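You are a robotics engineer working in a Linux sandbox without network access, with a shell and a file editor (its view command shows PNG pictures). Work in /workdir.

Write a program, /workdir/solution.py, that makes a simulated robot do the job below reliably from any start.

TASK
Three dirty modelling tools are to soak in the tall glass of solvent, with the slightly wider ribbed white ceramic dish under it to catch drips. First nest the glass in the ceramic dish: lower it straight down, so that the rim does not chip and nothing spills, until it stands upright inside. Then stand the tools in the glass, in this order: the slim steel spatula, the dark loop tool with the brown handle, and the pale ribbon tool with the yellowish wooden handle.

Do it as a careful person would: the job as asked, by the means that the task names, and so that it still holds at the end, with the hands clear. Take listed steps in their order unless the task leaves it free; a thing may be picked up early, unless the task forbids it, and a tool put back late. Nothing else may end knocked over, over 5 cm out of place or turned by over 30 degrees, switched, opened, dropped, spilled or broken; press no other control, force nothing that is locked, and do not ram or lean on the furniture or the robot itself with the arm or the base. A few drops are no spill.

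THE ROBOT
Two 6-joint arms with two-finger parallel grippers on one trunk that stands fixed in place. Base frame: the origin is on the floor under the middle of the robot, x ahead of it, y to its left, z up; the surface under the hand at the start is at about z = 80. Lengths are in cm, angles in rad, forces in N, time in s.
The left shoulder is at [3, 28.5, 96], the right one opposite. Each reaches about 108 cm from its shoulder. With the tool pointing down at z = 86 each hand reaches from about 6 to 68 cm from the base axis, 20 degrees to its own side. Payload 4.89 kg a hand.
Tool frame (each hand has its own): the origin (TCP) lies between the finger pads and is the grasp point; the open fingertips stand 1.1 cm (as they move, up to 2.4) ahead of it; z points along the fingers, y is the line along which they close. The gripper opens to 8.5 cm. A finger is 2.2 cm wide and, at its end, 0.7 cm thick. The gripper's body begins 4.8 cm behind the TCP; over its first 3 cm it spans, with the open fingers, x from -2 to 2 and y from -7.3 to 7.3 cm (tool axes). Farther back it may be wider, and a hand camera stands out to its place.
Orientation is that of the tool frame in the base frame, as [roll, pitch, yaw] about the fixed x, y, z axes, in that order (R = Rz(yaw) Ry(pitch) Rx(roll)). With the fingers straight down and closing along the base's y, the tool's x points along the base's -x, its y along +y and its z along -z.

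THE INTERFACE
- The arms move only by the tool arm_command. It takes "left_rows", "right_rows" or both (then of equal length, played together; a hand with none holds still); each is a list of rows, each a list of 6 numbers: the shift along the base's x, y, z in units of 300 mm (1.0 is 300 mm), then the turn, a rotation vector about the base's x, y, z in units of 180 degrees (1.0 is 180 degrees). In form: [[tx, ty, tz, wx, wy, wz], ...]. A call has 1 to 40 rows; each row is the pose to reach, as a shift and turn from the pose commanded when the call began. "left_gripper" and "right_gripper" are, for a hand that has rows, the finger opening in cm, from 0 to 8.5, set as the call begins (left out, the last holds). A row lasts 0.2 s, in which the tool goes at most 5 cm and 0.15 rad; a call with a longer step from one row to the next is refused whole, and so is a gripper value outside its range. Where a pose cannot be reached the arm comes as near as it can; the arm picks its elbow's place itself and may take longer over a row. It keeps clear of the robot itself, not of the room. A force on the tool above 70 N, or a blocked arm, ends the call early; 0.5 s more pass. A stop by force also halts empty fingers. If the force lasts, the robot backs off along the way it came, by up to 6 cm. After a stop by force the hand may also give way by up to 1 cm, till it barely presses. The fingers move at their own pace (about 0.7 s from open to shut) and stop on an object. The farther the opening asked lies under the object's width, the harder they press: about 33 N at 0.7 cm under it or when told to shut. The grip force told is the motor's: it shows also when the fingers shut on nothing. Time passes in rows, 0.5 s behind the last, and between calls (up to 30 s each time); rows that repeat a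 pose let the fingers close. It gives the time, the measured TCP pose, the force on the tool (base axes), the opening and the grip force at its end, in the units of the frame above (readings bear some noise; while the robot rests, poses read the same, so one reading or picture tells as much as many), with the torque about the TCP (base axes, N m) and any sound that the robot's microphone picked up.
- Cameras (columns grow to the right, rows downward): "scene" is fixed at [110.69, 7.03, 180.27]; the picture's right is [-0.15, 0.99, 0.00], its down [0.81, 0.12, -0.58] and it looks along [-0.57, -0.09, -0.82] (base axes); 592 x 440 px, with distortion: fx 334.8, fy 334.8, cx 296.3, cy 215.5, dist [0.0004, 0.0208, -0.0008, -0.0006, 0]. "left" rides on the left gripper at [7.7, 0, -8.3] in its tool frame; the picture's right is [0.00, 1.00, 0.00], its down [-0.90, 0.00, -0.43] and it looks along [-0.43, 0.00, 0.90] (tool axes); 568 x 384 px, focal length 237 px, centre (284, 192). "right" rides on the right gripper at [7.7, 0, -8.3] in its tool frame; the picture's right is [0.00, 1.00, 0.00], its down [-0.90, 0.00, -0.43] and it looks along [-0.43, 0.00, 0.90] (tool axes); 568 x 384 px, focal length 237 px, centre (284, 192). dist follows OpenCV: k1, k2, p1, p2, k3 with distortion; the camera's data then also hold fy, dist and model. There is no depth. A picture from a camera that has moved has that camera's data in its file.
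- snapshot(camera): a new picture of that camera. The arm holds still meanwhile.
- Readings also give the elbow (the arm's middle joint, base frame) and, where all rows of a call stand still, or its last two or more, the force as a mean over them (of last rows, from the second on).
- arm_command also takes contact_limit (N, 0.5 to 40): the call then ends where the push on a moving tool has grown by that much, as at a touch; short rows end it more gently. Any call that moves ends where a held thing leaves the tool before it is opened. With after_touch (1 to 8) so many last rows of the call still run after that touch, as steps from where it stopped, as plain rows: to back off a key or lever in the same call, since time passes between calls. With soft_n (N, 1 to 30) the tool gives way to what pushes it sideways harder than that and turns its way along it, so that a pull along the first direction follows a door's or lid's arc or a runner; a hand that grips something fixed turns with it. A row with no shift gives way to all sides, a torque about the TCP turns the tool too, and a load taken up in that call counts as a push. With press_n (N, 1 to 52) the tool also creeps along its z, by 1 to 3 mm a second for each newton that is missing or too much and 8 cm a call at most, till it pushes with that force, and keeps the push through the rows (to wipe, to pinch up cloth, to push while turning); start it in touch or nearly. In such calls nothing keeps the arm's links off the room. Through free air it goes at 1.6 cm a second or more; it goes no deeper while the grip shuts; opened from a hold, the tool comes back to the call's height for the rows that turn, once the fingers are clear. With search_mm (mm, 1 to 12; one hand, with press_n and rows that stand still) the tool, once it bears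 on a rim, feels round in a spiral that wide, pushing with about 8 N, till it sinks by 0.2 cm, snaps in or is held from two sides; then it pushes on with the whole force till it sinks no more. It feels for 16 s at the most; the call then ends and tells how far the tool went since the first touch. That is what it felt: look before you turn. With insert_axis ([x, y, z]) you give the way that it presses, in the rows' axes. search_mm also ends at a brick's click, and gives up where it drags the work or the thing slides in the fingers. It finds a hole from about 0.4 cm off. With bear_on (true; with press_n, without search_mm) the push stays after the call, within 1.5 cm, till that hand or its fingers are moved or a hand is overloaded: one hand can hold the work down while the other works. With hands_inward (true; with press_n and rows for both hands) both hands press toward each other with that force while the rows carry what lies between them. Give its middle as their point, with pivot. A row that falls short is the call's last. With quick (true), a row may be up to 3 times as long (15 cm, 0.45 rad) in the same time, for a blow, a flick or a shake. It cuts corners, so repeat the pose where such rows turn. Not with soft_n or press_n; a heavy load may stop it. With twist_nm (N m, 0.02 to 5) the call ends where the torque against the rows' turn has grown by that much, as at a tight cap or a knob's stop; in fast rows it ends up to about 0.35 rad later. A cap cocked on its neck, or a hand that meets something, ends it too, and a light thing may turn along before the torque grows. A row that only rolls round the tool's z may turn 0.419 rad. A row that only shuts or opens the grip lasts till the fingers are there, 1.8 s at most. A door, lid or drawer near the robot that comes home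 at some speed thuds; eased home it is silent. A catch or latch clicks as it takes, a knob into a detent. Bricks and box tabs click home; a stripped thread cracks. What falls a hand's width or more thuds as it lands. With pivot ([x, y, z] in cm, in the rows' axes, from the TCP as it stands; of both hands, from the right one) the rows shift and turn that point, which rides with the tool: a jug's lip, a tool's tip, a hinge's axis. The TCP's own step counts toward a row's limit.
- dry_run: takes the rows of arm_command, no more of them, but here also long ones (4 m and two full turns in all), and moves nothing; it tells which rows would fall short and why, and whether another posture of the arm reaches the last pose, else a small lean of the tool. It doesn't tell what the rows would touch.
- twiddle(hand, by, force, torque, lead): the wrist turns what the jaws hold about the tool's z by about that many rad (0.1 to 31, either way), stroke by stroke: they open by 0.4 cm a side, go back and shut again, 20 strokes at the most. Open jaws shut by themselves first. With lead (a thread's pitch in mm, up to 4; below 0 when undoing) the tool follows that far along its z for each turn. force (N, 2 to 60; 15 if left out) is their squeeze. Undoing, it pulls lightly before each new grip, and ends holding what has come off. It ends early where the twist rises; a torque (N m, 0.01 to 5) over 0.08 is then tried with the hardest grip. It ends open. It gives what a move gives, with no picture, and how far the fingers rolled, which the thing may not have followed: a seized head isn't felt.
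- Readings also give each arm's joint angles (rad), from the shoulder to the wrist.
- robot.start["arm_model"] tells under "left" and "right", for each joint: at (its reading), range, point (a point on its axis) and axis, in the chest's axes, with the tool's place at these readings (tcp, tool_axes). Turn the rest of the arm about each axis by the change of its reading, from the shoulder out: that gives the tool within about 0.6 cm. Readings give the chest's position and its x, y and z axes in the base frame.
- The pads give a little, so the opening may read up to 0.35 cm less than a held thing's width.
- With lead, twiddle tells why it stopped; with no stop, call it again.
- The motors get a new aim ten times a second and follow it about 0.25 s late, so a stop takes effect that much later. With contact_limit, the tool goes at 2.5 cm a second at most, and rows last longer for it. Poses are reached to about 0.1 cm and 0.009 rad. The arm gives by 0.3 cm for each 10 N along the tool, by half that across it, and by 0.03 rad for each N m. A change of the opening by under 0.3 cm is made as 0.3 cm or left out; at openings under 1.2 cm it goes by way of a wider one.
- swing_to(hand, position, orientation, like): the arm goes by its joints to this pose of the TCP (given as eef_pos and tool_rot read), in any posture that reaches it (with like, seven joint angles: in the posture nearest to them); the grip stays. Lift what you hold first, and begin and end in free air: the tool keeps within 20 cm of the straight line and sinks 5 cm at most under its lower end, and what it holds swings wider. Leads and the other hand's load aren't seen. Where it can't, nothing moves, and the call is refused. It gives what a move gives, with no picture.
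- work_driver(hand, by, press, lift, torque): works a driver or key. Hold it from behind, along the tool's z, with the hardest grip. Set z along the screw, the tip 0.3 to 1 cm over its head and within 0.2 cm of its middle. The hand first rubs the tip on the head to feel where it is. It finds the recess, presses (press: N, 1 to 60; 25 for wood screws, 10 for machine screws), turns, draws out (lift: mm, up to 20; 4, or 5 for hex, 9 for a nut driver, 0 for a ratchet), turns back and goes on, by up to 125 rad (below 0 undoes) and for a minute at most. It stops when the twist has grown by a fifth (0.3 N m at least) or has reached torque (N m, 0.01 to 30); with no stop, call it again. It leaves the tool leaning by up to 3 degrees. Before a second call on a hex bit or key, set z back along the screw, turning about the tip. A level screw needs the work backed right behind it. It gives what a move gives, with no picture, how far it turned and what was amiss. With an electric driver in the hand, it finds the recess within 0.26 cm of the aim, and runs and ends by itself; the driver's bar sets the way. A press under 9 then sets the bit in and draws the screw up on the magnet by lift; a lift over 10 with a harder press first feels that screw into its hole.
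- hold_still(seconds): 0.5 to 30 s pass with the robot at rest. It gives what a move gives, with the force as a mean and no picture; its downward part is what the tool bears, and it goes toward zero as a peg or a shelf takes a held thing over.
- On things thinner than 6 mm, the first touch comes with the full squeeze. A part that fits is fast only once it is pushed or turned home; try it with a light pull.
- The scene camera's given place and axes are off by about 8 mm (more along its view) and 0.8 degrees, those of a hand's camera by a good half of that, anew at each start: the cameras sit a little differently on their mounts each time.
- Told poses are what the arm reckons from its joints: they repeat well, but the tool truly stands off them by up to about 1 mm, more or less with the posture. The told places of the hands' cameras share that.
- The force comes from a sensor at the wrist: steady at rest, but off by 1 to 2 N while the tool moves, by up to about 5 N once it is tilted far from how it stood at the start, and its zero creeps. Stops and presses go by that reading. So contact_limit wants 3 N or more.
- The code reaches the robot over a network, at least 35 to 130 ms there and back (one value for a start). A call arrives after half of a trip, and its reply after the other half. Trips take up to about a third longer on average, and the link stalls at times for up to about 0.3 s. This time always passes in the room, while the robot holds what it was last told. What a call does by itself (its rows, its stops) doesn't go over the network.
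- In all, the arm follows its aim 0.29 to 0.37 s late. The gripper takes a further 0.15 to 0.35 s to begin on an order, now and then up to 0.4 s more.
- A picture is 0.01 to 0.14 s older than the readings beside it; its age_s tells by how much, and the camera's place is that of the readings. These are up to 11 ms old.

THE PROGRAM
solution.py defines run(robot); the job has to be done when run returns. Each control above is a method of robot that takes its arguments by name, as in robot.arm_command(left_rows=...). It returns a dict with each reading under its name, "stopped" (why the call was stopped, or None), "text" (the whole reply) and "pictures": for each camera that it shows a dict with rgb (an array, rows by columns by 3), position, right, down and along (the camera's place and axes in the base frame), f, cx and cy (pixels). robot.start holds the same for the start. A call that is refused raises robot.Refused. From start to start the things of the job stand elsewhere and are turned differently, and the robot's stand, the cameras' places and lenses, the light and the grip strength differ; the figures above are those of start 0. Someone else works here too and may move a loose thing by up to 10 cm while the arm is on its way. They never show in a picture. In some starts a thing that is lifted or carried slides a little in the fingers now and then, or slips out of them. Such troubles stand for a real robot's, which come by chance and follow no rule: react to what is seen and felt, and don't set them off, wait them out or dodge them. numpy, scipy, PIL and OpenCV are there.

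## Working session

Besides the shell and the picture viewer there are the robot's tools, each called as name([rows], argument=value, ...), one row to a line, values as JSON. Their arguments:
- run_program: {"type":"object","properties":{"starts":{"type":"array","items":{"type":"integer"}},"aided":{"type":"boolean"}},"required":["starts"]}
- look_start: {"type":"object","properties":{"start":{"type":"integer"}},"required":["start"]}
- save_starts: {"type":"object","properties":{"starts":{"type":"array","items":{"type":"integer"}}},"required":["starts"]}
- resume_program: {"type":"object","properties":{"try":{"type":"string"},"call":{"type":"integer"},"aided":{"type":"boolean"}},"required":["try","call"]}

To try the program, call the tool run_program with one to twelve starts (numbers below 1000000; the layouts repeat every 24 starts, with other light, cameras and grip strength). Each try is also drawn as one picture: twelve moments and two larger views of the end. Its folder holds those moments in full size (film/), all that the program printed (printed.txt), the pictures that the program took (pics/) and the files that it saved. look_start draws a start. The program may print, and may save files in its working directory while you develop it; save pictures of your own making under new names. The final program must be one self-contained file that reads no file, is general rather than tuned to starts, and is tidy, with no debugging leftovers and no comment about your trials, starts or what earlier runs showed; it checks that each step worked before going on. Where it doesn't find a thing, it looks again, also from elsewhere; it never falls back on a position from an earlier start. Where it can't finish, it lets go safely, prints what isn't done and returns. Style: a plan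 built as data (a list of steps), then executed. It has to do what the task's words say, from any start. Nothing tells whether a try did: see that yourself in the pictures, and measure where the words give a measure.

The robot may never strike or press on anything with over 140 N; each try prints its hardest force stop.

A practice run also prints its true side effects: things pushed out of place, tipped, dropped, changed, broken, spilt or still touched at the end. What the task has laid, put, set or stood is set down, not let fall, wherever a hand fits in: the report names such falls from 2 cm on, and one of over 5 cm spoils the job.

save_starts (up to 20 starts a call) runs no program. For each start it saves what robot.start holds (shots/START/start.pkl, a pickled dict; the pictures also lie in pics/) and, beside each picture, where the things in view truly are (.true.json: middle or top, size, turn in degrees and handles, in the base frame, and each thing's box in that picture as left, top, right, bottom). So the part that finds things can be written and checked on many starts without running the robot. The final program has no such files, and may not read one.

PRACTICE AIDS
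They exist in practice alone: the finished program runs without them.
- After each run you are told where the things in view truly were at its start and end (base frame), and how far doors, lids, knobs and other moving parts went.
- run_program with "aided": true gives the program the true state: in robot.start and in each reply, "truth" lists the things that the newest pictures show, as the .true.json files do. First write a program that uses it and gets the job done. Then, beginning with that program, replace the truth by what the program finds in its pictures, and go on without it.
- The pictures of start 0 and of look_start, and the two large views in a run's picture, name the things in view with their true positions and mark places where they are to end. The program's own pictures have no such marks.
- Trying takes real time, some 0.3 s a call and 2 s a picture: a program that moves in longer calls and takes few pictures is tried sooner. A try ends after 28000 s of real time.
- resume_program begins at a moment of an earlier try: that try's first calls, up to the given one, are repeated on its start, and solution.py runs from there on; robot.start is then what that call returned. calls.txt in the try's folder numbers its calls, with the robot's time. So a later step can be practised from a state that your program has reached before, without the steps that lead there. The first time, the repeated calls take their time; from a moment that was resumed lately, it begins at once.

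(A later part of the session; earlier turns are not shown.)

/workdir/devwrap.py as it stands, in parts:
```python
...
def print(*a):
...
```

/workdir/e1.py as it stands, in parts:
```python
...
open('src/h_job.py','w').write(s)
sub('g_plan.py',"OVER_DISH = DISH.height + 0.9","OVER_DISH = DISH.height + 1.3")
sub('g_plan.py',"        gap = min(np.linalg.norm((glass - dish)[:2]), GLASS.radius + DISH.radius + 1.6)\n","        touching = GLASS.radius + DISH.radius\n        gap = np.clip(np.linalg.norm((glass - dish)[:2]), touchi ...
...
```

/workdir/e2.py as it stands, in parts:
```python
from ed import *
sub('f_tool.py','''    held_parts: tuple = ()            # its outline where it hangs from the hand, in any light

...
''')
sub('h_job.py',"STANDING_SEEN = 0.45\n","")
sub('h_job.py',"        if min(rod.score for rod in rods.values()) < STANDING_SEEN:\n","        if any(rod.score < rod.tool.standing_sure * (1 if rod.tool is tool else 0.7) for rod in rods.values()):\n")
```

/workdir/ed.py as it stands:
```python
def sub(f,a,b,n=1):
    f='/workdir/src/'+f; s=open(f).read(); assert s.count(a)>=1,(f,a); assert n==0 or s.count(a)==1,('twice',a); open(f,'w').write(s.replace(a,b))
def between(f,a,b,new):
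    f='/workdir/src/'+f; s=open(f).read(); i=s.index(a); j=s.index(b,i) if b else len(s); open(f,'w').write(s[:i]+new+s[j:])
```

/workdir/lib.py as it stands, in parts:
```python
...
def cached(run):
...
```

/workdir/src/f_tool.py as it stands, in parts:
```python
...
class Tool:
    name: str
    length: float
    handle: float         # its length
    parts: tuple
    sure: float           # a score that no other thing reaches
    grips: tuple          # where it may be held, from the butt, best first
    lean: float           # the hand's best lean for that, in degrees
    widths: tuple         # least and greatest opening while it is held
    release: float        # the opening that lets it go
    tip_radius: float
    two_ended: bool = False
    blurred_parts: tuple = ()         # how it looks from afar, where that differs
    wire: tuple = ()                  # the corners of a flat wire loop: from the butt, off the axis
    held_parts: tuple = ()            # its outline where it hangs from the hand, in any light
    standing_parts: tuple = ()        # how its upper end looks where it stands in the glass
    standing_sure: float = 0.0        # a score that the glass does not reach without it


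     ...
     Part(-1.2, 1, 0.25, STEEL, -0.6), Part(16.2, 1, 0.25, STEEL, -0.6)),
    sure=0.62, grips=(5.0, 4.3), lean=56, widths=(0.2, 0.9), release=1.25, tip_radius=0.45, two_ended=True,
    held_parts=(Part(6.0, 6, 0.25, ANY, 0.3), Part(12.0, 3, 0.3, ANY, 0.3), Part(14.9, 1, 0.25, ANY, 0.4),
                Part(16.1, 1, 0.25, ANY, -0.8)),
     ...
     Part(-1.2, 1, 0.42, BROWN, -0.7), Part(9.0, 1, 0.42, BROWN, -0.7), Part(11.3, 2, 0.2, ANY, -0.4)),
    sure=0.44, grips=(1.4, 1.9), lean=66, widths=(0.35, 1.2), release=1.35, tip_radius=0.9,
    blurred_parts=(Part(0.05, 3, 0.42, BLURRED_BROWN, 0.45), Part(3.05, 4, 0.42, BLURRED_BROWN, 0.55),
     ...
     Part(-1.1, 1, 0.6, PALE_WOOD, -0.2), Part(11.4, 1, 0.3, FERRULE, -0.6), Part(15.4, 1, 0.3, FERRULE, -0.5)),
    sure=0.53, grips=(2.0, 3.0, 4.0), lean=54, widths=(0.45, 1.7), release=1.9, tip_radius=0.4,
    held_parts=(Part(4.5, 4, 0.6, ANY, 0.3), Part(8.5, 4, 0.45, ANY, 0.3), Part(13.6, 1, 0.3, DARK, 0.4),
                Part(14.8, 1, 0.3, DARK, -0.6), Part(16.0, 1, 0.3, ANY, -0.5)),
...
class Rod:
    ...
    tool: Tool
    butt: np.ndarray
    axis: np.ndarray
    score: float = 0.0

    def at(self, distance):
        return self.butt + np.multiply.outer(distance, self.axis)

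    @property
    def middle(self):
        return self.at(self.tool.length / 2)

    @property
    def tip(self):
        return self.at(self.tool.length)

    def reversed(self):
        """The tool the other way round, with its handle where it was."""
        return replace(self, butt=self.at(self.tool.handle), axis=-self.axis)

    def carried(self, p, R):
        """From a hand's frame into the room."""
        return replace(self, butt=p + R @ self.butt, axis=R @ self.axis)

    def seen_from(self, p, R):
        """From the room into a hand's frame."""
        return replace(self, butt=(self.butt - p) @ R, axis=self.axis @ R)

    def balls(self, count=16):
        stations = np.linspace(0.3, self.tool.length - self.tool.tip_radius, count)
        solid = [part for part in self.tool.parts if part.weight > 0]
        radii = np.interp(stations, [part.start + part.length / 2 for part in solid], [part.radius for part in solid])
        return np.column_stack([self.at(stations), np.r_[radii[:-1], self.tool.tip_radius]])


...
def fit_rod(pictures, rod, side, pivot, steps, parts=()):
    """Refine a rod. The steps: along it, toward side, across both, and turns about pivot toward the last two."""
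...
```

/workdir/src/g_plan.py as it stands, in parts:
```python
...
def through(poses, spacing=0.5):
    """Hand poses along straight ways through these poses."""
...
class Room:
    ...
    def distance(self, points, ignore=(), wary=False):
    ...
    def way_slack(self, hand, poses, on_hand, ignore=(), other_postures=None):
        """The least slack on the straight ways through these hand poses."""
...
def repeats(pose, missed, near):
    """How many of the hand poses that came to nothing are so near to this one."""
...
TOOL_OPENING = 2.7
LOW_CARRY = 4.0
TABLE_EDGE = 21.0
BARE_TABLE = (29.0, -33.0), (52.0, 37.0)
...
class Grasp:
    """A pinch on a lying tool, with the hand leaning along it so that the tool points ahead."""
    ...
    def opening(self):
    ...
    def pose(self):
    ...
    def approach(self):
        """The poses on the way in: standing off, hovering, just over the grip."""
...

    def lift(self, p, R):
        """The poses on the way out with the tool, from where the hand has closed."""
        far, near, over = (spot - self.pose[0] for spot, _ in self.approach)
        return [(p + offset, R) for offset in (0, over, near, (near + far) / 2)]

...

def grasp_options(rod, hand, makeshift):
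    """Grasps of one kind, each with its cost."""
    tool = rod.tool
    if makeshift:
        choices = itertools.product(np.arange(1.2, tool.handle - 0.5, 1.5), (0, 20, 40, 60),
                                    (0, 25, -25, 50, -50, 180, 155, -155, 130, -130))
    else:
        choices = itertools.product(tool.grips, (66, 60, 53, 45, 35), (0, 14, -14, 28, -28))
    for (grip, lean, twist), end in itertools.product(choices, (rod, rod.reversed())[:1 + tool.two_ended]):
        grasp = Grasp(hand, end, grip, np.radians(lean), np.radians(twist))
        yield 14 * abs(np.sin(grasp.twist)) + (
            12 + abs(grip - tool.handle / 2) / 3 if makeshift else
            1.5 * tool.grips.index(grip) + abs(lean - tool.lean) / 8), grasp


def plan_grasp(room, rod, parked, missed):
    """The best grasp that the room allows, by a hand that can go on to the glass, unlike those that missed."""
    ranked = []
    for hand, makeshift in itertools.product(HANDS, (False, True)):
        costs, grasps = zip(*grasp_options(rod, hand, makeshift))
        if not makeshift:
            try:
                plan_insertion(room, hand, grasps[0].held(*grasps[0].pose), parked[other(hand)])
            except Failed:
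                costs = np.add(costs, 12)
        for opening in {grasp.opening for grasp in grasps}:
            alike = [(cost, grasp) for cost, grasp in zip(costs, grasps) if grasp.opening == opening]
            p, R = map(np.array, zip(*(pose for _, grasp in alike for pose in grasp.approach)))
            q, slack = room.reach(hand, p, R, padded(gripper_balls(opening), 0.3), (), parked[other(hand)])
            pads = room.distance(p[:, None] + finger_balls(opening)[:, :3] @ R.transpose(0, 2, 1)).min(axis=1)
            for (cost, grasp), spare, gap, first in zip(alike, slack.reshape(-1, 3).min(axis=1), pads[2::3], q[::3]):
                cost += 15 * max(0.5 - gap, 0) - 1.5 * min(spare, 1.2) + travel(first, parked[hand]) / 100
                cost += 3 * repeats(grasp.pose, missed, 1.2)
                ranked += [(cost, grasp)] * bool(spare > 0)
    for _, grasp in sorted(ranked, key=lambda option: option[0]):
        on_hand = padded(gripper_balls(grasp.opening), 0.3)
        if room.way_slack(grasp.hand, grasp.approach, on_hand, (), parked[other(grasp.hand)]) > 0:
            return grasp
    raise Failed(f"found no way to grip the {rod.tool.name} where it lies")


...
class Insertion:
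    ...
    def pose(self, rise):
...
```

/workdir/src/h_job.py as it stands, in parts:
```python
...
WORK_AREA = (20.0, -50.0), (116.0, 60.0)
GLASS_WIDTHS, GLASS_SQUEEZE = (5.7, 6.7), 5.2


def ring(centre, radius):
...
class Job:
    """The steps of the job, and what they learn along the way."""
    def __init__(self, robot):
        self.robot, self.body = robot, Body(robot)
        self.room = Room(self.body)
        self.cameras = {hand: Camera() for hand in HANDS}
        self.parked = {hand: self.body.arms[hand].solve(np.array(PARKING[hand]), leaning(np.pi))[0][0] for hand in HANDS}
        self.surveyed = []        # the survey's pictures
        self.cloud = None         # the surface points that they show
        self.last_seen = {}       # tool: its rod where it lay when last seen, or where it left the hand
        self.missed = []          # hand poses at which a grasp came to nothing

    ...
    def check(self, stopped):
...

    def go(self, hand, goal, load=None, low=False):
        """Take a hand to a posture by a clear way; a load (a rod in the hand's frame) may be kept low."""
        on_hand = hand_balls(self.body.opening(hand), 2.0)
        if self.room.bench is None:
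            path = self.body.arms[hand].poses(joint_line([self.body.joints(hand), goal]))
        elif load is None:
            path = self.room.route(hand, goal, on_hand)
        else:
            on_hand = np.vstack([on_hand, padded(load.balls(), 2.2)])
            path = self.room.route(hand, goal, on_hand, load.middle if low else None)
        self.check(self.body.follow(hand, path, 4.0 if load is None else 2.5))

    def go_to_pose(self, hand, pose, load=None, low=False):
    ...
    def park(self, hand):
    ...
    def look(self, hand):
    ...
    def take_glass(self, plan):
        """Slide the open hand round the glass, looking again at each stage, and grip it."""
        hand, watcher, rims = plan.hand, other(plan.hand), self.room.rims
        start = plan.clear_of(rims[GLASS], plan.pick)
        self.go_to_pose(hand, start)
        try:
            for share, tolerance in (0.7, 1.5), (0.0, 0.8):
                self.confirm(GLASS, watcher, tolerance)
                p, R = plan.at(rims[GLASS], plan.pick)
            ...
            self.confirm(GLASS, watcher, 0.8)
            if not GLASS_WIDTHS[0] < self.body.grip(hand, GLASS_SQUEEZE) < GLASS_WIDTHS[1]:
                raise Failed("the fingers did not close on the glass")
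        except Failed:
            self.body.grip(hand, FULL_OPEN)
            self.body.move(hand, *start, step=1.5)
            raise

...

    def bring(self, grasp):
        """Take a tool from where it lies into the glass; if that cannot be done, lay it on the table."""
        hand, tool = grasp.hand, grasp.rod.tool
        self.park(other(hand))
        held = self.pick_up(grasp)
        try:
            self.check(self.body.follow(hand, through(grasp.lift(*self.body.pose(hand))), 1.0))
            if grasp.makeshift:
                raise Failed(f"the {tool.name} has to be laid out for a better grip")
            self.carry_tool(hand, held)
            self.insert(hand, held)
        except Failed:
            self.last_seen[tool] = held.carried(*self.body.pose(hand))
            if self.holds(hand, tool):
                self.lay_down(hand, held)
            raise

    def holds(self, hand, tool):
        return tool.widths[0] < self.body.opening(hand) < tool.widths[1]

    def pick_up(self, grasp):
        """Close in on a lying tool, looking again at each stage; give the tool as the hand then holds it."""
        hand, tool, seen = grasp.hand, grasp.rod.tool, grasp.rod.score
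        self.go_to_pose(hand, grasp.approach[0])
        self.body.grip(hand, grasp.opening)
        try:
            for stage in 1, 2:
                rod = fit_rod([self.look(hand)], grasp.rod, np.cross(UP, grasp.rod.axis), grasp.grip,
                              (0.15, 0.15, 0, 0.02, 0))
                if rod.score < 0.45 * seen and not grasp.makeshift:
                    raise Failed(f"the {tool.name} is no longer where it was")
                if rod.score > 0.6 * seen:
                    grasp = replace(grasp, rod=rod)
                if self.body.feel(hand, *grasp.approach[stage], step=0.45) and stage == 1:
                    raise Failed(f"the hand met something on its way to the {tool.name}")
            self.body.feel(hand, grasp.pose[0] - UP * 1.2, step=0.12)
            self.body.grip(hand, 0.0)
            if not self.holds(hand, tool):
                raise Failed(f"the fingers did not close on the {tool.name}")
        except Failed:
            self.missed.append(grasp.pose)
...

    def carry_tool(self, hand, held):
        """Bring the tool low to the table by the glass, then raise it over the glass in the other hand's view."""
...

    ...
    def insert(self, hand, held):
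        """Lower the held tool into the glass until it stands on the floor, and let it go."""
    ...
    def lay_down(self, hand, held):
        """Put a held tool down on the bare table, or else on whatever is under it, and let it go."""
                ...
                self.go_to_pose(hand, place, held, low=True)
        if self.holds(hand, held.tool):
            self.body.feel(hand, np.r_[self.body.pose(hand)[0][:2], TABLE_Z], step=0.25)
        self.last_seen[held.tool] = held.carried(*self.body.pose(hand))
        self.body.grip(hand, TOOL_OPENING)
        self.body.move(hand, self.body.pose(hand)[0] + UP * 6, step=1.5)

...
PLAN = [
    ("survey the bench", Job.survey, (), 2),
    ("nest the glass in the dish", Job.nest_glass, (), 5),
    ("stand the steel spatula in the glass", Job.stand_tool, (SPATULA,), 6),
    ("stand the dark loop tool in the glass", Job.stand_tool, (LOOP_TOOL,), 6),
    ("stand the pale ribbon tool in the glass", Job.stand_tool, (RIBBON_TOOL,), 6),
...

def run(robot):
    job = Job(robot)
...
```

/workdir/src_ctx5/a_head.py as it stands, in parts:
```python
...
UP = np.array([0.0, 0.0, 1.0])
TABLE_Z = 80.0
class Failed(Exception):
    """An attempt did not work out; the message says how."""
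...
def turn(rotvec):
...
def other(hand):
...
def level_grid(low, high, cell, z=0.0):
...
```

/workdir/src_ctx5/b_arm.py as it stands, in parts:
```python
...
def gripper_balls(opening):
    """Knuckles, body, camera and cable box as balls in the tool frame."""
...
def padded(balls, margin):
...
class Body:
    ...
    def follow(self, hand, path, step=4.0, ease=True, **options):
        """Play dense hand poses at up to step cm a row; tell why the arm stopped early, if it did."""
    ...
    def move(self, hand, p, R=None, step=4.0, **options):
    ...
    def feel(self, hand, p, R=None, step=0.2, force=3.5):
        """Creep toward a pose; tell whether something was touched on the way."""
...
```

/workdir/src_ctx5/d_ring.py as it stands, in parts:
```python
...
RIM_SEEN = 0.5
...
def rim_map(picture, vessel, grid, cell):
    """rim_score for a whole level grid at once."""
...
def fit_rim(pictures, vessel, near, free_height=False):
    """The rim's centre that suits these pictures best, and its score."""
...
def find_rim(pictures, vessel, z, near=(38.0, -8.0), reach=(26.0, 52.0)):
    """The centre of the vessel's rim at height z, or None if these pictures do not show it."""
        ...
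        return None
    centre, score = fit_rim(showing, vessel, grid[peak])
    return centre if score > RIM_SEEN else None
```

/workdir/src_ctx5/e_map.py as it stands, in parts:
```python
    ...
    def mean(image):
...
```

View /workdir/v/a.png

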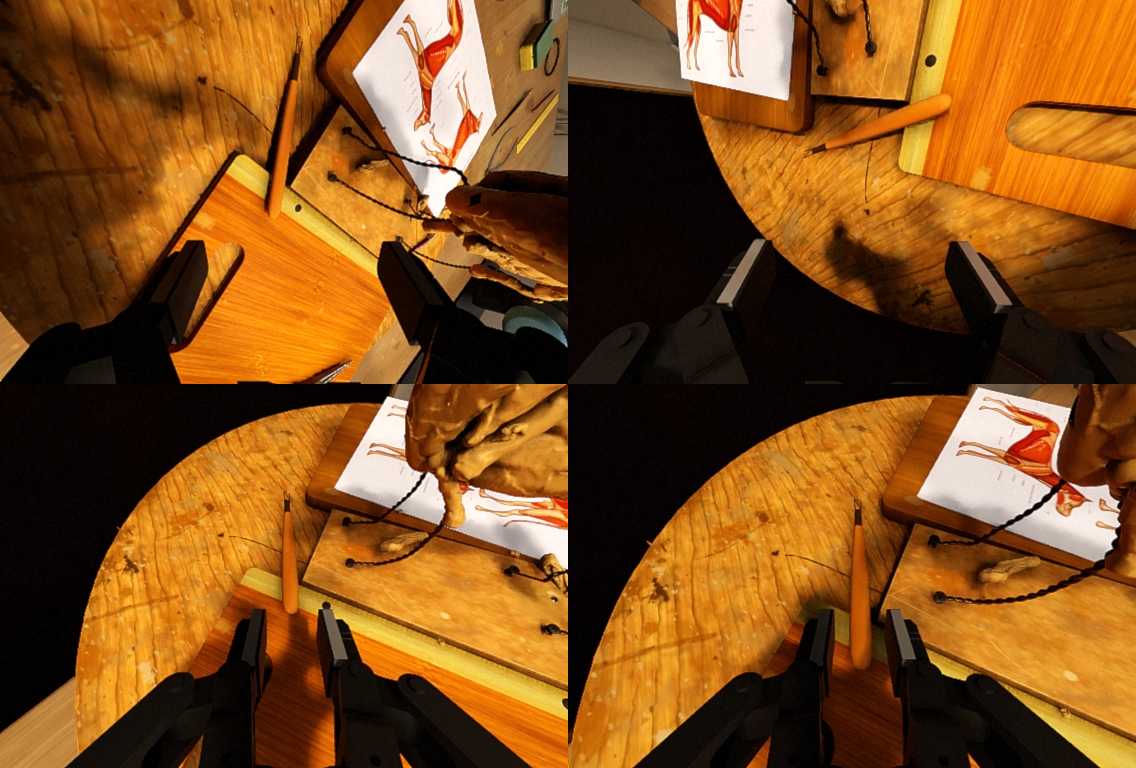

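```bash
cd /workdir; cp -r src src_ctx6; python - <<'E'
from ed import *
sub('f_tool.py','''    widths: tuple         # least and greatest opening while it is held
''','''    widths: tuple         # least and greatest opening while it is held
    firm: tuple           # the same for a grip out of which it can neither roll nor be squeezed
''')
sub('f_tool.py','''    two_ended: bool = False
''','''    two_ended: bool = False
    oval: bool = False
''')
sub('f_tool.py','''    sure=0.62, grips=(5.0, 4.3), lean=56, widths=(0.2, 0.9), release=1.25, tip_radius=0.45, two_ended=True,
''','''    sure=0.62, grips=(5.0, 4.3), lean=56, widths=(0.2, 0.9), firm=(0.45, 0.9), release=1.25, tip_radius=0.45,
    two_ended=True,
''')
sub('f_tool.py','widths=(0.35, 1.2), release','widths=(0.35, 1.2), firm=(0.68, 1.0), release')
sub('f_tool.py','''widths=(0.45, 1.7), release=1.9, tip_radius=0.4,
''','''widths=(0.45, 1.7), firm=(0.72, 0.9), release=1.9, tip_radius=0.4,
    oval=True,
''')
sub('g_plan.py','''LOW_CARRY = 4.0
''','''ROLLING_TWIST = 20        # a pinch that is twisted by so many degrees rolls an oval handle onto its edge
LOW_CARRY = 4.0
''')
sub('g_plan.py','''    def lift(self, p, R):''','''    @property
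    def aligned(self):
        """The tool once the closing fingers have swung it into line with them."""
        axis = turn(UP * self.twist) @ self.rod.axis
        return replace(self.rod, butt=self.rod.at(self.grip) - self.grip * axis, axis=axis)

    def hemmed_in(self, room):
        """Whether that swing would bring the tool up against something."""
        return self.twist != 0 and room.distance(self.aligned.balls()[:, :3] + UP * 0.2).min() < 0.2

    def fits(self, room, parked):
        on_hand = padded(gripper_balls(self.opening), 0.3)
        return room.way_slack(self.hand, self.approach, on_hand, (), parked[other(self.hand)]) > 0

    def again(self, room, parked):
        """The next pinch on the same spot, twisted back if there is room for that."""
        back = replace(self, rod=self.aligned, twist=-self.twist)
        return back if back.fits(room, parked) else replace(back, twist=0.0)

    def lift(self, p, R):''')
between('g_plan.py','def grasp_options','def plan_grasp','''def grasp_options(rod, hand, makeshift):
    """Grasps of one kind, each with its cost."""
    tool, best_twist = rod.tool, 0
    if makeshift:
        choices = (np.arange(1.2, tool.handle - 0.5, 1.5), (0, 20, 40, 60),
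                   (0, 25, -25, 50, -50, 180, 155, -155, 130, -130))
    elif tool.oval and rod.middle[2] < TABLE_Z + 1:
        choices, best_twist = (tool.grips, (60, 53, 45, 40), (0, ROLLING_TWIST, -ROLLING_TWIST)), ROLLING_TWIST
    else:
        choices = tool.grips, (66, 60, 53, 45, 35), (0, 14, -14, 28, -28)
    for grip, lean, twist, end in itertools.product(*choices, (rod, rod.reversed())[:1 + tool.two_ended]):
        cost = 14 * abs(np.sin(np.radians(abs(twist) - best_twist)))
        if makeshift:
            cost += 12 + abs(grip - tool.handle / 2) / 3
        else:
            cost += 1.5 * tool.grips.index(grip) + abs(lean - tool.lean) / 8
        yield cost, Grasp(hand, end, grip, np.radians(lean), np.radians(twist))


''')
sub('g_plan.py','''                cost += 3 * repeats(grasp.pose, missed, 1.2)
''','''                cost += 3 * repeats(grasp.pose, missed, 1.2) + 8 * grasp.hemmed_in(room)
''')
sub('g_plan.py','''        on_hand = padded(gripper_balls(grasp.opening), 0.3)
        if room.way_slack(grasp.hand, grasp.approach, on_hand, (), parked[other(grasp.hand)]) > 0:
            return grasp
''','''        if grasp.fits(room, parked):
            return grasp
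''')
between('h_job.py','    def bring(self, grasp):','    def carry_tool','''    def bring(self, grasp):
        """Take a tool from where it lies into the glass; if that cannot be done, lay it on the table."""
        hand, tool = grasp.hand, grasp.rod.tool
        self.park(other(hand))
        grasp = self.pick_up(grasp)
        held = grasp.held(*self.body.pose(hand))
        try:
            self.check(self.body.follow(hand, through(grasp.lift(*self.body.pose(hand))), 1.0))
            if grasp.makeshift or not (self.holds(hand, tool.firm) or tool in self.laid_out):
                raise Failed(f"the {tool.name} has to be laid out for a better grip")
            self.carry_tool(hand, held)
            self.insert(hand, held)
        except Failed:
            self.last_seen[tool] = held.carried(*self.body.pose(hand))
            if self.holds(hand, tool.widths):
                self.lay_down(hand, held)
            raise

    def holds(self, hand, widths):
        return widths[0] < self.body.opening(hand) < widths[1]

    def pick_up(self, grasp):
        """Pinch a lying tool, afresh if the grip is not a firm one; give the grasp that holds it."""
        hand, tool, seen = grasp.hand, grasp.rod.tool, grasp.rod.score
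        self.go_to_pose(hand, grasp.approach[0])
        self.body.grip(hand, grasp.opening)
        try:
            for pinches_left in reversed(range(PINCHES)):
                grasp = self.aim(grasp, seen) if pinches_left == PINCHES - 1 else grasp
                if self.body.feel(hand, *grasp.approach[1], step=0.45):
                    raise Failed(f"the hand met something on its way to the {tool.name}")
                grasp = self.aim(grasp, seen)
                self.body.feel(hand, *grasp.approach[2], step=0.45)
                self.body.feel(hand, grasp.pose[0] - UP * 1.2, step=0.12)
                self.body.grip(hand, 0.0)
                if not self.holds(hand, tool.widths):
                    raise Failed(f"the fingers did not close on the {tool.name}")
                if self.holds(hand, tool.firm) or grasp.makeshift or not pinches_left:
                    return grasp
                self.body.grip(hand, grasp.opening)
                self.check(self.body.move(hand, self.body.pose(hand)[0] + UP * 1.8, step=1.0))
                grasp = grasp.again(self.room, self.parked)
        except Failed:
            self.missed.append(grasp.pose)
            self.body.grip(hand, grasp.opening)
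            self.body.follow(hand, through([self.body.pose(hand), *grasp.approach[1::-1]]), 1.5)
            raise

    def aim(self, grasp, seen):
        """The grasp set right by a look from the hand; seen is how well the tool showed when it was found."""
        rod = fit_rod([self.look(grasp.hand)], grasp.rod, np.cross(UP, grasp.rod.axis), grasp.grip,
                      (0.15, 0.15, 0, 0.02, 0))
        if rod.score < 0.45 * seen and not grasp.makeshift:
            raise Failed(f"the {rod.tool.name} is no longer where it was")
        return replace(grasp, rod=rod) if rod.score > 0.6 * seen else grasp

''')
sub('h_job.py','''            for pinches_left in reversed(range(PINCHES)):
                grasp = self.aim(grasp, seen) if pinches_left == PINCHES - 1 else grasp
''','''            grasp = self.aim(grasp, seen)
            for pinches_left in reversed(range(PINCHES)):
''')
sub('h_job.py','self.holds(hand, tool)','self.holds(hand, tool.widths)',0)
sub('h_job.py','self.holds(hand, held.tool)','self.holds(hand, held.tool.widths)')
sub('h_job.py','''        self.missed = []          # hand poses''','''        self.laid_out = set()     # the tools that have been put down on the way
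        self.missed = []          # hand poses''')
sub('h_job.py','''        self.last_seen[held.tool] = held.carried(*self.body.pose(hand))
        self.body.grip(hand, TOOL_OPENING)''','''        self.last_seen[held.tool] = held.carried(*self.body.pose(hand))
        self.laid_out.add(held.tool)
        self.body.grip(hand, TOOL_OPENING)''')
sub('h_job.py','''GLASS_WIDTHS, GLASS_SQUEEZE = (5.7, 6.7), 5.2
''','''GLASS_WIDTHS, GLASS_SQUEEZE = (5.7, 6.7), 5.2
PINCHES = 5
''')
sub('h_job.py','''            if not GLASS_WIDTHS[0] < self.body.grip(hand, GLASS_SQUEEZE) < GLASS_WIDTHS[1]:
''','''            self.body.grip(hand, GLASS_SQUEEZE)
            if not self.holds(hand, GLASS_WIDTHS):
''')
sub('h_job.py','''    def holds(self, hand, widths):
        return widths[0] < self.body.opening(hand) < widths[1]

''','')
sub('h_job.py','''    def go(self, hand, goal''','''    def holds(self, hand, widths):
        return widths[0] < self.body.opening(hand) < widths[1]

    def go(self, hand, goal''')
sub('h_job.py',',), 6),',',), 9),',0)
between('h_job.py','def run(robot):','','''def achieved(job, aim, step, arguments, attempts):
    for _ in range(attempts):
        try:
            step(job, *arguments)
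            return True
        except Failed as trouble:
            print(f"Trying to {aim}: {trouble}.")
    return False


def run(robot):
    job, undone = Job(robot), []
    for entry in PLAN:
        aim, step, *_ = entry
        if (undone and step is not Job.withdraw) or not achieved(job, *entry):
            undone.append(aim)
    print(f"Not done: {'; '.join(undone)}." if undone else "Done: the glass stands in the dish with the tools in it.")
''')
E
cat > t43.py <<'E'
from lib import *
P,b=cached('runs/020_start54'); rim=np.array([26.6,7.0,95.7])
pics=P[87:92]
print(find_rim(pics,GLASS,rim[2],rim,(13,13)), fit_rim(pics,GLASS,rim), fit_rim(pics,GLASS,rim,True))
for p in pics: print(p.hand,p.position,fit_rim([p],GLASS,rim),fit_rim([p],DISH,rim-UP*11.1))
print(pics[0].truth['tall glass'])
for i in range(92,97): p=P[i]; print(p.tag,p.hand,p.position,fit_rim([p],GLASS,rim))
E
python t43.py
```

```text
None (array([26.51,  7.19, 95.7 ]), 0.2745635227250904) (array([26.54,  7.15, 95.86]), 0.38660632134226636)
left [ 38.08  -4.73 110.87] (array([26.43,  7.3 , 95.7 ]), 0.5490775075223712) (array([26.58,  6.98, 84.6 ]), 0.7202783425649008)
left [ 41.28  16.16 110.11] (array([26.51,  7.13, 95.7 ]), 0.3258910077683469) (array([26.84,  7.19, 84.6 ]), 0.759672482808431)
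left [ 22.73  23.52 110.38] (array([26.92,  6.79, 95.7 ]), 0.726289431254069) (array([26.79,  6.89, 84.6 ]), 0.7420876820882162)
left [  9.46   7.7  110.44] (array([26.84,  7.19, 95.7 ]), 0.5223037401835123) (array([26.58,  7.15, 84.6 ]), 0.7379810015360514)
left [ 21.43  -9.36 110.39] (array([26.54,  7.24, 95.7 ]), 0.7070333162943522) (array([26.43,  7.02, 84.6 ]), 0.7382453282674154)
{'name': 'tall glass', 'centre': [26.6, 7.0, 88.3], 'size': [6.4, 6.2, 15.0], 'yaw': -60.0, 'tilt': 0, 'foot_top_z': [80.8, 95.8]}
stands/look_into_glass left [ 42.43   2.75 110.87] (array([26.3 ,  7.21, 95.7 ]), 0.22540843817922804)
stands/look_into_glass left [ 35.14  22.12 109.97] (array([26.66,  7.02, 95.7 ]), 0.587123824328911)
stands/look_into_glass left [ 12.08  16.18 110.37] (array([26.94,  7.06, 95.7 ]), 0.6638034582138062)
stands/look_into_glass right [ 14.33  -5.36 110.56] (array([26.43,  7.09, 95.7 ]), 0.8042376836140951)
stands/look_into_glass right [ 31.02  -9.6  110.5 ] (array([26.49,  6.98, 95.7 ]), 0.8158272013944738)
```

```bash
cd /workdir; cat > t44.py <<'E'
from lib import *
import sys
def find2(pictures, vessel, z, near=(38.0, -8.0), reach=(26.0, 52.0)):
    cell, margin = 0.15, np.add(reach, vessel.radius + 1)
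    grid = level_grid(near[:2] - margin, near[:2] + margin, cell, z)
    maps = np.array([rim_map(p, vessel, grid, cell) for p in pictures])
    ranked = np.sort([cv2.dilate(m, np.ones((3, 3))) for m in maps], axis=0)
    votes = cv2.GaussianBlur(ranked[-3:].mean(axis=0), (0, 0), 1.0)
    peak = np.unravel_index(np.argmax(votes), votes.shape)
    showing = [p for p, m in zip(pictures, maps) if cv2.dilate(m, np.ones((5, 5)))[peak] > 0.7 * RIM_SEEN]
    if not showing: return None
    c,s=fit_rim(showing, vessel, grid[peak])
    cs,ss=map(np.array,zip(*[fit_rim([p],vessel,grid[peak]) for p in showing]))
    return c,s,np.average(cs,axis=0,weights=ss),ss.mean(),len(showing)
for run in sorted(glob.glob('runs/020_start*')):
    P,b=cached(run); out=[]
    groups=[list(g) for k,g in itertools.groupby(P,lambda p:p.tag) if k.endswith('look_into_glass') or k=='survey']
    for g in groups:
        for v,n in (GLASS,'tall glass'),(DISH,'spirit dish'):
            T=[p.truth[n] for p in g if n in p.truth]
            if not T: continue
            t=np.r_[T[-1]['centre'][:2],T[-1]['foot_top_z'][0]+v.height]
            r=find2(g,v,t[2]) if g[0].tag=='survey' else find2(g[:5],v,t[2],t,(13,13))
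            out.append((v is GLASS,np.linalg.norm(r[0]-t),r[1],np.linalg.norm(r[2]-t),r[3],r[4]) if r else (v is GLASS,9,0,9,0,0))
    out=np.array(out,float)
    for k in 1,0:
        o=out[out[:,0]==k]; print(run[5:],'glass' if k else 'dish ','joint err %.2f/%.2f min score %.2f | each err %.2f/%.2f min score %.2f'%(o[:,1].mean(),o[:,1].max(),o[:,2].min(),o[:,3].mean(),o[:,3].max(),o[:,4].min()),o[:,5].min())
E
timeout 560 python t44.py
```

```text
020_start48 glass joint err 0.05/0.09 min score 0.56 | each err 0.08/0.13 min score 0.81 4.0
020_start48 dish  joint err 0.06/0.09 min score 0.69 | each err 0.05/0.09 min score 0.76 5.0
020_start49 glass joint err 0.14/0.16 min score 0.63 | each err 0.13/0.18 min score 0.82 3.0
020_start49 dish  joint err 0.11/0.17 min score 0.77 | each err 0.11/0.16 min score 0.80 5.0
020_start51 glass joint err 0.13/0.18 min score 0.42 | each err 0.13/0.18 min score 0.74 3.0
020_start51 dish  joint err 0.10/0.13 min score 0.69 | each err 0.08/0.13 min score 0.74 5.0
020_start53 glass joint err 0.05/0.07 min score 0.64 | each err 0.05/0.08 min score 0.73 4.0
020_start53 dish  joint err 0.05/0.09 min score 0.66 | each err 0.05/0.07 min score 0.69 5.0
020_start54 glass joint err 0.17/0.28 min score 0.27 | each err 0.16/0.32 min score 0.65 2.0
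020_start54 dish  joint err 0.07/0.14 min score 0.55 | each err 0.11/0.17 min score 0.74 5.0
020_start56 glass joint err 0.07/0.17 min score 0.46 | each err 0.09/0.14 min score 0.73 3.0
020_start56 dish  joint err 0.07/0.18 min score 0.63 | each err 0.06/0.13 min score 0.66 5.0
020_start57 glass joint err 0.08/0.13 min score 0.50 | each err 0.09/0.14 min score 0.73 3.0
020_start57 dish  joint err 0.07/0.19 min score 0.60 | each err 0.07/0.16 min score 0.68 5.0
020_start60 glass joint err 0.14/0.19 min score 0.46 | each err 0.11/0.19 min score 0.84 3.0
020_start60 dish  joint err 0.15/0.21 min score 0.76 | each err 0.12/0.22 min score 0.81 5.0
```

```bash
cd /workdir; python - <<'E'
from ed import *
sub('d_ring.py','''    centre, score = fit_rim(showing, vessel, grid[peak])
    return centre if score > RIM_SEEN else None
''','''    centres, scores = zip(*(fit_rim([picture], vessel, grid[peak]) for picture in showing))
    return np.average(centres, axis=0, weights=scores) if np.mean(scores) > RIM_SEEN else None
''')
E
sed -i 's/^_trace(Job, .examine./_trace(Job, "aim", False); &/' devwrap.py; sh mk.sh; python -c "import solution"; python -m pyflakes solution.py 2>&1 | head
```

```text
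python3.13: No module named pyflakes
```

run_program(starts=[51,60,37,38,39,40], aided=true)

```text
start 51: the program ran to its end; ended at 941 s after 323 calls; force stops 0; side effects: none; picture: runs/030_start51/film.png
truly, at the start (base frame, cm): tall glass middle [27.4, -32.5, 87.5], turned -98.0 degrees; spirit dish middle [26.4, 11.7, 82.3], turned 59.0 degrees; steel spatula middle [59.5, -8.8, 85.8], turned -95.0 degrees; dark loop tool middle [92.4, 14.7, 86.8], turned -69.0 degrees; pale ribbon tool middle [93.6, 6.0, 86.4], turned -43.0 degrees; long-nosed pliers middle [64.3, 20.8, 87.1], turned -121.0 degrees; pliers arm middle [67.6, 21.7, 87.1], turned to 0.0 degrees (shut 0.0, open 32.0)
truly, at the end (base frame, cm): tall glass middle [26.5, 11.4, 88.3], turned -96.0 degrees; spirit dish middle [26.4, 11.7, 82.3], turned 59.0 degrees; steel spatula middle [26.6, 13.0, 90.0], turned 87.0 degrees; dark loop tool middle [26.1, 11.8, 87.4], turned -81.0 degrees; pale ribbon tool middle [25.9, 11.4, 89.8], turned -15.0 degrees; clay pellet middle [49.9, 52.7, 81.2]; calipers leg middle [50.0, -52.0, 80.4], turned to 0.0 degrees (shut -10.0, open 70.0); clay pellet middle [50.7, 59.4, 81.1]; clay coil middle [54.2, 50.8, 81.0]; clay pellet middle [49.6, 63.2, 81.0]; calipers middle [54.0, -54.2, 80.4], turned -84.0 degrees; aluminium tray middle [54.5, 55.5, 80.6], turned -86.0 degrees; clay coil middle [54.8, 60.7, 80.9]; clay pellet middle [58.7, 48.2, 81.2]; thick clay roll middle [58.6, 57.0, 81.4]
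truly, parts that move: pliers arm turns from 0 (shut) to 32 (open) degrees: 0 at the start, 0 to 0 on the way, 0 at the end; calipers leg turns from -10 (shut) to 70 (open) degrees: 0 at the start, 0 to 0 on the way, 0 at the end; bench cleaner bottle trigger turns from 0 (shut) to 20 (open) degrees: -0 at the start, -0 to -0 on the way, -0 at the end; plywood turntable turns from 0 (shut) to 360 (open) degrees: 0 at the start, -2.4 to 0 on the way, -2.2 at the end; right bench drawer slides from 0 (shut) to 360 (open) mm: 0 at the start, 0 to 0 on the way, 0 at the end; middle bench drawer slides from 0 (shut) to 360 (open) mm: 0 at the start, 0 to 0 on the way, 0 at the end
Trying to stand the pale ribbon tool in the glass: the pale ribbon tool is no longer where it was.
Trying to stand the pale ribbon tool in the glass: the pale ribbon tool has to be laid out for a better grip.
Done: the glass stands in the dish with the tools in it.

start 60: the program ran to its end; ended at 831 s after 298 calls; force stops 0; side effects: none; picture: runs/030_start60/film.png
truly, at the start (base frame, cm): tall glass middle [44.9, -7.5, 87.5], turned -141.0 degrees; spirit dish middle [30.5, 24.2, 82.3], turned 71.0 degrees; steel spatula middle [59.5, -13.8, 85.8], turned -95.0 degrees; dark loop tool middle [92.4, 9.7, 86.8], turned -69.0 degrees; pale ribbon tool middle [93.6, 1.0, 86.4], turned -43.0 degrees; clay nugget middle [66.2, -20.5, 86.0]; purple clay shaper middle [64.0, -13.6, 85.8], turned -107.0 degrees; long-nosed pliers middle [64.3, 15.8, 87.1], turned -121.0 degrees; pliers arm middle [67.5, 16.7, 87.1], turned to 0.0 degrees (shut 0.0, open 32.0); clay twist middle [73.5, -12.8, 87.2]; clay dog model middle [79.6, -4.3, 97.8], turned -67.0 degrees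; bamboo board middle [73.8, 10.2, 86.0], turned -69.0 degrees; size list middle [84.7, -22.0, 87.3], its own corners [[68.1, -16.1, 87.4], [74.8, -36.6, 87.3], [101.3, -27.9, 87.1], [94.6, -7.4, 87.3]], 100% lying open; muscle chart middle [84.9, -22.0, 87.4], its own corners [[68.2, -16.1, 87.4], [75.0, -36.6, 87.4], [101.5, -27.9, 87.2], [94.7, -7.3, 87.4]], 100% lying open; clay pellet middle [58.7, 43.2, 81.2]
truly, at the end (base frame, cm): tall glass middle [30.7, 24.4, 88.3], turned -95.0 degrees; spirit dish middle [30.5, 24.2, 82.3], turned 71.0 degrees; steel spatula middle [30.9, 26.2, 90.1], turned 90.0 degrees; pale ribbon tool middle [31.3, 25.2, 90.0], turned -61.0 degrees; clay pellet middle [49.9, 47.7, 81.2]; clay pellet middle [50.7, 54.4, 81.1]; clay pellet middle [49.6, 58.2, 81.0]; calipers leg middle [50.0, -57.0, 80.4], turned to 0.0 degrees (shut -10.0, open 70.0); clay coil middle [54.2, 45.8, 81.0]; clay coil middle [54.8, 55.7, 80.9]; aluminium tray middle [54.5, 50.5, 80.6], turned -86.0 degrees; calipers middle [54.0, -59.2, 80.4], turned -84.0 degrees; thick clay roll middle [58.6, 52.0, 81.4]; clay pellet middle [58.7, 43.2, 81.2]
truly, parts that move: pliers arm turns from 0 (shut) to 32 (open) degrees: 0 at the start, 0 to 0 on the way, 0 at the end; bench cleaner bottle trigger turns from 0 (shut) to 20 (open) degrees: -0 at the start, -0 to -0 on the way, -0 at the end; calipers leg turns from -10 (shut) to 70 (open) degrees: 0 at the start, 0 to 0 on the way, 0 at the end; plywood turntable turns from 0 (shut) to 360 (open) degrees: 0 at the start, -0.1 to 0 on the way, -0.1 at the end; left bench drawer slides from 0 (shut) to 360 (open) mm: 0 at the start, 0 to 0 on the way, 0 at the end; middle bench drawer slides from 0 (shut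) to 360 (open) mm: 0 at the start, 0 to 0 on the way, 0 at the end
Trying to stand the steel spatula in the glass: stopped in row 13 (right hand): the held thing left the tool; the commanded pose is now the measured one.
Trying to stand the pale ribbon tool in the glass: the pale ribbon tool has to be laid out for a better grip.
Done: the glass stands in the dish with the tools in it.

start 37: the program ran to its end; ended at 686 s after 247 calls; force stops 0; side effects: none; picture: runs/030_start37/film.png
truly, at the start (base frame, cm): tall glass middle [36.3, -14.3, 87.5], turned -126.0 degrees; spirit dish middle [35.4, 10.3, 82.3], turned 150.0 degrees; steel spatula middle [59.5, -3.8, 85.8], turned -95.0 degrees; dark loop tool middle [92.4, 19.7, 86.8], turned -69.0 degrees; pale ribbon tool middle [93.6, 11.0, 86.4], turned -43.0 degrees; long-nosed pliers middle [64.3, 25.8, 87.1], turned -121.0 degrees
truly, at the end (base frame, cm): tall glass middle [35.3, 10.4, 88.3], turned -125.0 degrees; spirit dish middle [35.4, 10.3, 82.3], turned 150.0 degrees; steel spatula middle [35.7, 12.1, 90.1], turned 82.0 degrees; dark loop tool middle [35.1, 8.6, 87.7], turned 79.0 degrees; pale ribbon tool middle [34.2, 9.3, 90.1], turned 84.0 degrees; calipers leg middle [50.0, -47.0, 80.4], turned to 0.0 degrees (shut -10.0, open 70.0); calipers middle [54.0, -49.2, 80.4], turned -84.0 degrees
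truly, parts that move: calipers leg turns from -10 (shut) to 70 (open) degrees: 0 at the start, 0 to 0 on the way, 0 at the end; bench cleaner bottle trigger turns from 0 (shut) to 20 (open) degrees: -0 at the start, -0 to -0 on the way, -0 at the end; pliers arm turns from 0 (shut) to 32 (open) degrees: 0 at the start, 0 to 0 on the way, 0 at the end; plywood turntable turns from 0 (shut) to 360 (open) degrees: 0 at the start, -0.9 to 0 on the way, -0.9 at the end
Done: the glass stands in the dish with the tools in it.

start 38: the program ran to its end; ended at 1130 s after 365 calls; force stops 0; side effects: turntable was changed; picture: runs/030_start38/film.png
truly, at the start (base frame, cm): tall glass middle [31.7, -3.1, 87.5], turned 8.0 degrees; spirit dish middle [27.2, 22.7, 82.3], turned -173.0 degrees; steel spatula middle [59.5, -8.8, 85.8], turned -95.0 degrees; dark loop tool middle [92.4, 14.7, 86.8], turned -69.0 degrees; pale ribbon tool middle [93.6, 6.0, 86.4], turned -43.0 degrees; clay nugget middle [66.2, -15.5, 86.0]; purple clay shaper middle [64.0, -8.6, 85.8], turned -107.0 degrees; clay twist middle [73.5, -7.8, 87.2]; long-nosed pliers middle [64.3, 20.8, 87.1], turned -121.0 degrees; clay dog model middle [79.6, 0.7, 97.8], turned -67.0 degrees; pliers arm middle [67.6, 21.7, 87.1], turned to 0.0 degrees (shut 0.0, open 32.0); size list middle [84.7, -17.0, 87.3], its own corners [[68.1, -11.1, 87.4], [74.8, -31.6, 87.3], [101.3, -22.9, 87.1], [94.6, -2.4, 87.3]], 100% lying open; muscle chart middle [84.9, -17.0, 87.4], its own corners [[68.2, -11.1, 87.4], [75.0, -31.6, 87.4], [101.5, -22.9, 87.2], [94.7, -2.3, 87.4]], 100% lying open
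truly, at the end (base frame, cm): tall glass middle [27.2, 22.7, 88.3], turned 8.0 degrees; spirit dish middle [27.2, 22.7, 82.3], turned -173.0 degrees; steel spatula middle [25.9, 23.5, 90.0], turned -31.0 degrees; pale ribbon tool middle [28.4, 22.9, 89.9], turned 136.0 degrees; clay pellet middle [49.9, 52.7, 81.2]; calipers leg middle [50.0, -52.0, 80.4], turned to 0.0 degrees (shut -10.0, open 70.0); clay pellet middle [50.7, 59.4, 81.1]; clay coil middle [54.2, 50.8, 81.0]; calipers middle [54.0, -54.2, 80.4], turned -84.0 degrees; aluminium tray middle [54.5, 55.5, 80.6], turned -86.0 degrees; clay coil middle [54.8, 60.7, 80.9]; clay pellet middle [58.7, 48.2, 81.2]; thick clay roll middle [58.6, 57.0, 81.4]
truly, parts that move: pliers arm turns from 0 (shut) to 32 (open) degrees: 0 at the start, 0 to 0 on the way, 0 at the end; calipers leg turns from -10 (shut) to 70 (open) degrees: 0 at the start, 0 to 0 on the way, 0 at the end; bench cleaner bottle trigger turns from 0 (shut) to 20 (open) degrees: -0 at the start, -0 to -0 on the way, -0 at the end; plywood turntable turns from 0 (shut) to 360 (open) degrees: 0 at the start, -10.4 to 0 on the way, -10.4 at the end; middle bench drawer slides from 0 (shut) to 360 (open) mm: 0 at the start, 0 to 0 on the way, 0 at the end; left bench drawer slides from 0 (shut) to 360 (open) mm: 0 at the start, 0 to 0 on the way, 0 at the end
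Trying to stand the pale ribbon tool in the glass: the fingers did not close on the pale ribbon tool.
Trying to stand the pale ribbon tool in the glass: the fingers did not close on the pale ribbon tool.
Trying to stand the pale ribbon tool in the glass: the fingers did not close on the pale ribbon tool.
Trying to stand the pale ribbon tool in the glass: the fingers did not close on the pale ribbon tool.
Trying to stand the pale ribbon tool in the glass: the fingers did not close on the pale ribbon tool.
Done: the glass stands in the dish with the tools in it.

start 39: the program ran to its end; ended at 857 s after 315 calls; force stops 0; side effects: none; picture: runs/030_start39/film.png
truly, at the start (base frame, cm): tall glass middle [39.0, -7.9, 87.5], turned -92.0 degrees; spirit dish middle [39.7, 19.6, 82.3], turned 177.0 degrees; steel spatula middle [59.5, -3.8, 85.8], turned -95.0 degrees; dark loop tool middle [92.4, 19.7, 86.8], turned -69.0 degrees; pale ribbon tool middle [93.6, 11.0, 86.4], turned -43.0 degrees; long-nosed pliers middle [64.3, 25.8, 87.1], turned -121.0 degrees; pliers arm middle [67.6, 26.7, 87.1], turned to 0.0 degrees (shut 0.0, open 32.0); clay nugget middle [66.2, -10.5, 86.0]; purple clay shaper middle [64.0, -3.6, 85.8], turned -107.0 degrees; bamboo board middle [73.8, 20.2, 86.0], turned -69.0 degrees; clay twist middle [73.5, -2.8, 87.2]; clay dog model middle [79.6, 5.7, 97.8], turned -67.0 degrees
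truly, at the end (base frame, cm): tall glass middle [39.7, 19.6, 88.3], turned -95.0 degrees; spirit dish middle [39.7, 19.6, 82.3], turned 177.0 degrees; steel spatula middle [39.8, 21.2, 90.0], turned 85.0 degrees; pale ribbon tool middle [38.6, 20.2, 89.8], turned -99.0 degrees; clay pellet middle [49.9, 57.7, 81.2]; calipers leg middle [50.0, -47.0, 80.4], turned to 0.0 degrees (shut -10.0, open 70.0); clay coil middle [54.2, 55.8, 81.0]; calipers middle [54.0, -49.2, 80.4], turned -84.0 degrees; clay pellet middle [50.7, 64.4, 81.1]; clay pellet middle [58.7, 53.2, 81.2]; aluminium tray middle [54.5, 60.5, 80.6], turned -86.0 degrees; clay pellet middle [49.6, 68.2, 81.0]
truly, parts that move: pliers arm turns from 0 (shut) to 32 (open) degrees: 0 at the start, 0 to 0 on the way, 0 at the end; bench cleaner bottle trigger turns from 0 (shut) to 20 (open) degrees: -0 at the start, -0 to -0 on the way, -0 at the end; calipers leg turns from -10 (shut) to 70 (open) degrees: 0 at the start, 0 to 0 on the way, 0 at the end; plywood turntable turns from 0 (shut) to 360 (open) degrees: 0 at the start, -0.1 to 0 on the way, -0.1 at the end
Trying to stand the pale ribbon tool in the glass: the pale ribbon tool has to be laid out for a better grip.
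Done: the glass stands in the dish with the tools in it.

start 40: the program ran to its end; ended at 1217 s after 404 calls; force stops 0; side effects: none; picture: runs/030_start40/film.png
truly, at the start (base frame, cm): tall glass middle [40.4, -26.5, 87.5], turned -152.0 degrees; spirit dish middle [35.4, 3.2, 82.3], turned -39.0 degrees; steel spatula middle [59.5, -8.8, 85.8], turned -95.0 degrees; dark loop tool middle [92.4, 14.7, 86.8], turned -69.0 degrees; pale ribbon tool middle [93.6, 6.0, 86.4], turned -43.0 degrees; clay nugget middle [66.2, -15.5, 86.0]; calipers leg middle [50.0, -52.0, 80.4], turned to 0.0 degrees (shut -10.0, open 70.0); purple clay shaper middle [64.0, -8.6, 85.8], turned -107.0 degrees; calipers middle [54.0, -54.2, 80.4], turned -84.0 degrees
truly, at the end (base frame, cm): tall glass middle [35.2, 3.1, 88.3], turned -153.0 degrees; spirit dish middle [35.4, 3.2, 82.3], turned -39.0 degrees; steel spatula middle [34.9, 3.3, 89.7], turned 118.0 degrees; pale ribbon tool middle [34.7, 1.9, 90.0], turned 127.0 degrees; clay pellet middle [49.9, 52.7, 81.2]; calipers leg middle [50.0, -52.0, 80.4], turned to 0.0 degrees (shut -10.0, open 70.0); clay pellet middle [50.7, 59.4, 81.1]; clay coil middle [54.2, 50.8, 81.0]; clay pellet middle [49.6, 63.2, 81.0]; calipers middle [54.0, -54.2, 80.4], turned -84.0 degrees; aluminium tray middle [54.5, 55.5, 80.6], turned -86.0 degrees; clay coil middle [54.8, 60.7, 80.9]; clay pellet middle [58.7, 48.2, 81.2]; thick clay roll middle [58.6, 57.0, 81.4]
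truly, parts that move: calipers leg turns from -10 (shut) to 70 (open) degrees: 0 at the start, 0 to 0 on the way, 0 at the end; bench cleaner bottle trigger turns from 0 (shut) to 20 (open) degrees: -0 at the start, -0 to -0 on the way, -0 at the end; pliers arm turns from 0 (shut) to 32 (open) degrees: 0 at the start, 0 to 0 on the way, 0 at the end; plywood turntable turns from 0 (shut) to 360 (open) degrees: 0 at the start, 0 to 0.2 on the way, 0.1 at the end
Trying to stand the pale ribbon tool in the glass: the pale ribbon tool has to be laid out for a better grip.
Trying to stand the pale ribbon tool in the glass: the pale ribbon tool is no longer where it was.
Trying to stand the pale ribbon tool in the glass: the pale ribbon tool is no longer where it was.
Trying to stand the pale ribbon tool in the glass: the fingers did not close on the pale ribbon tool.
Done: the glass stands in the dish with the tools in it.
```

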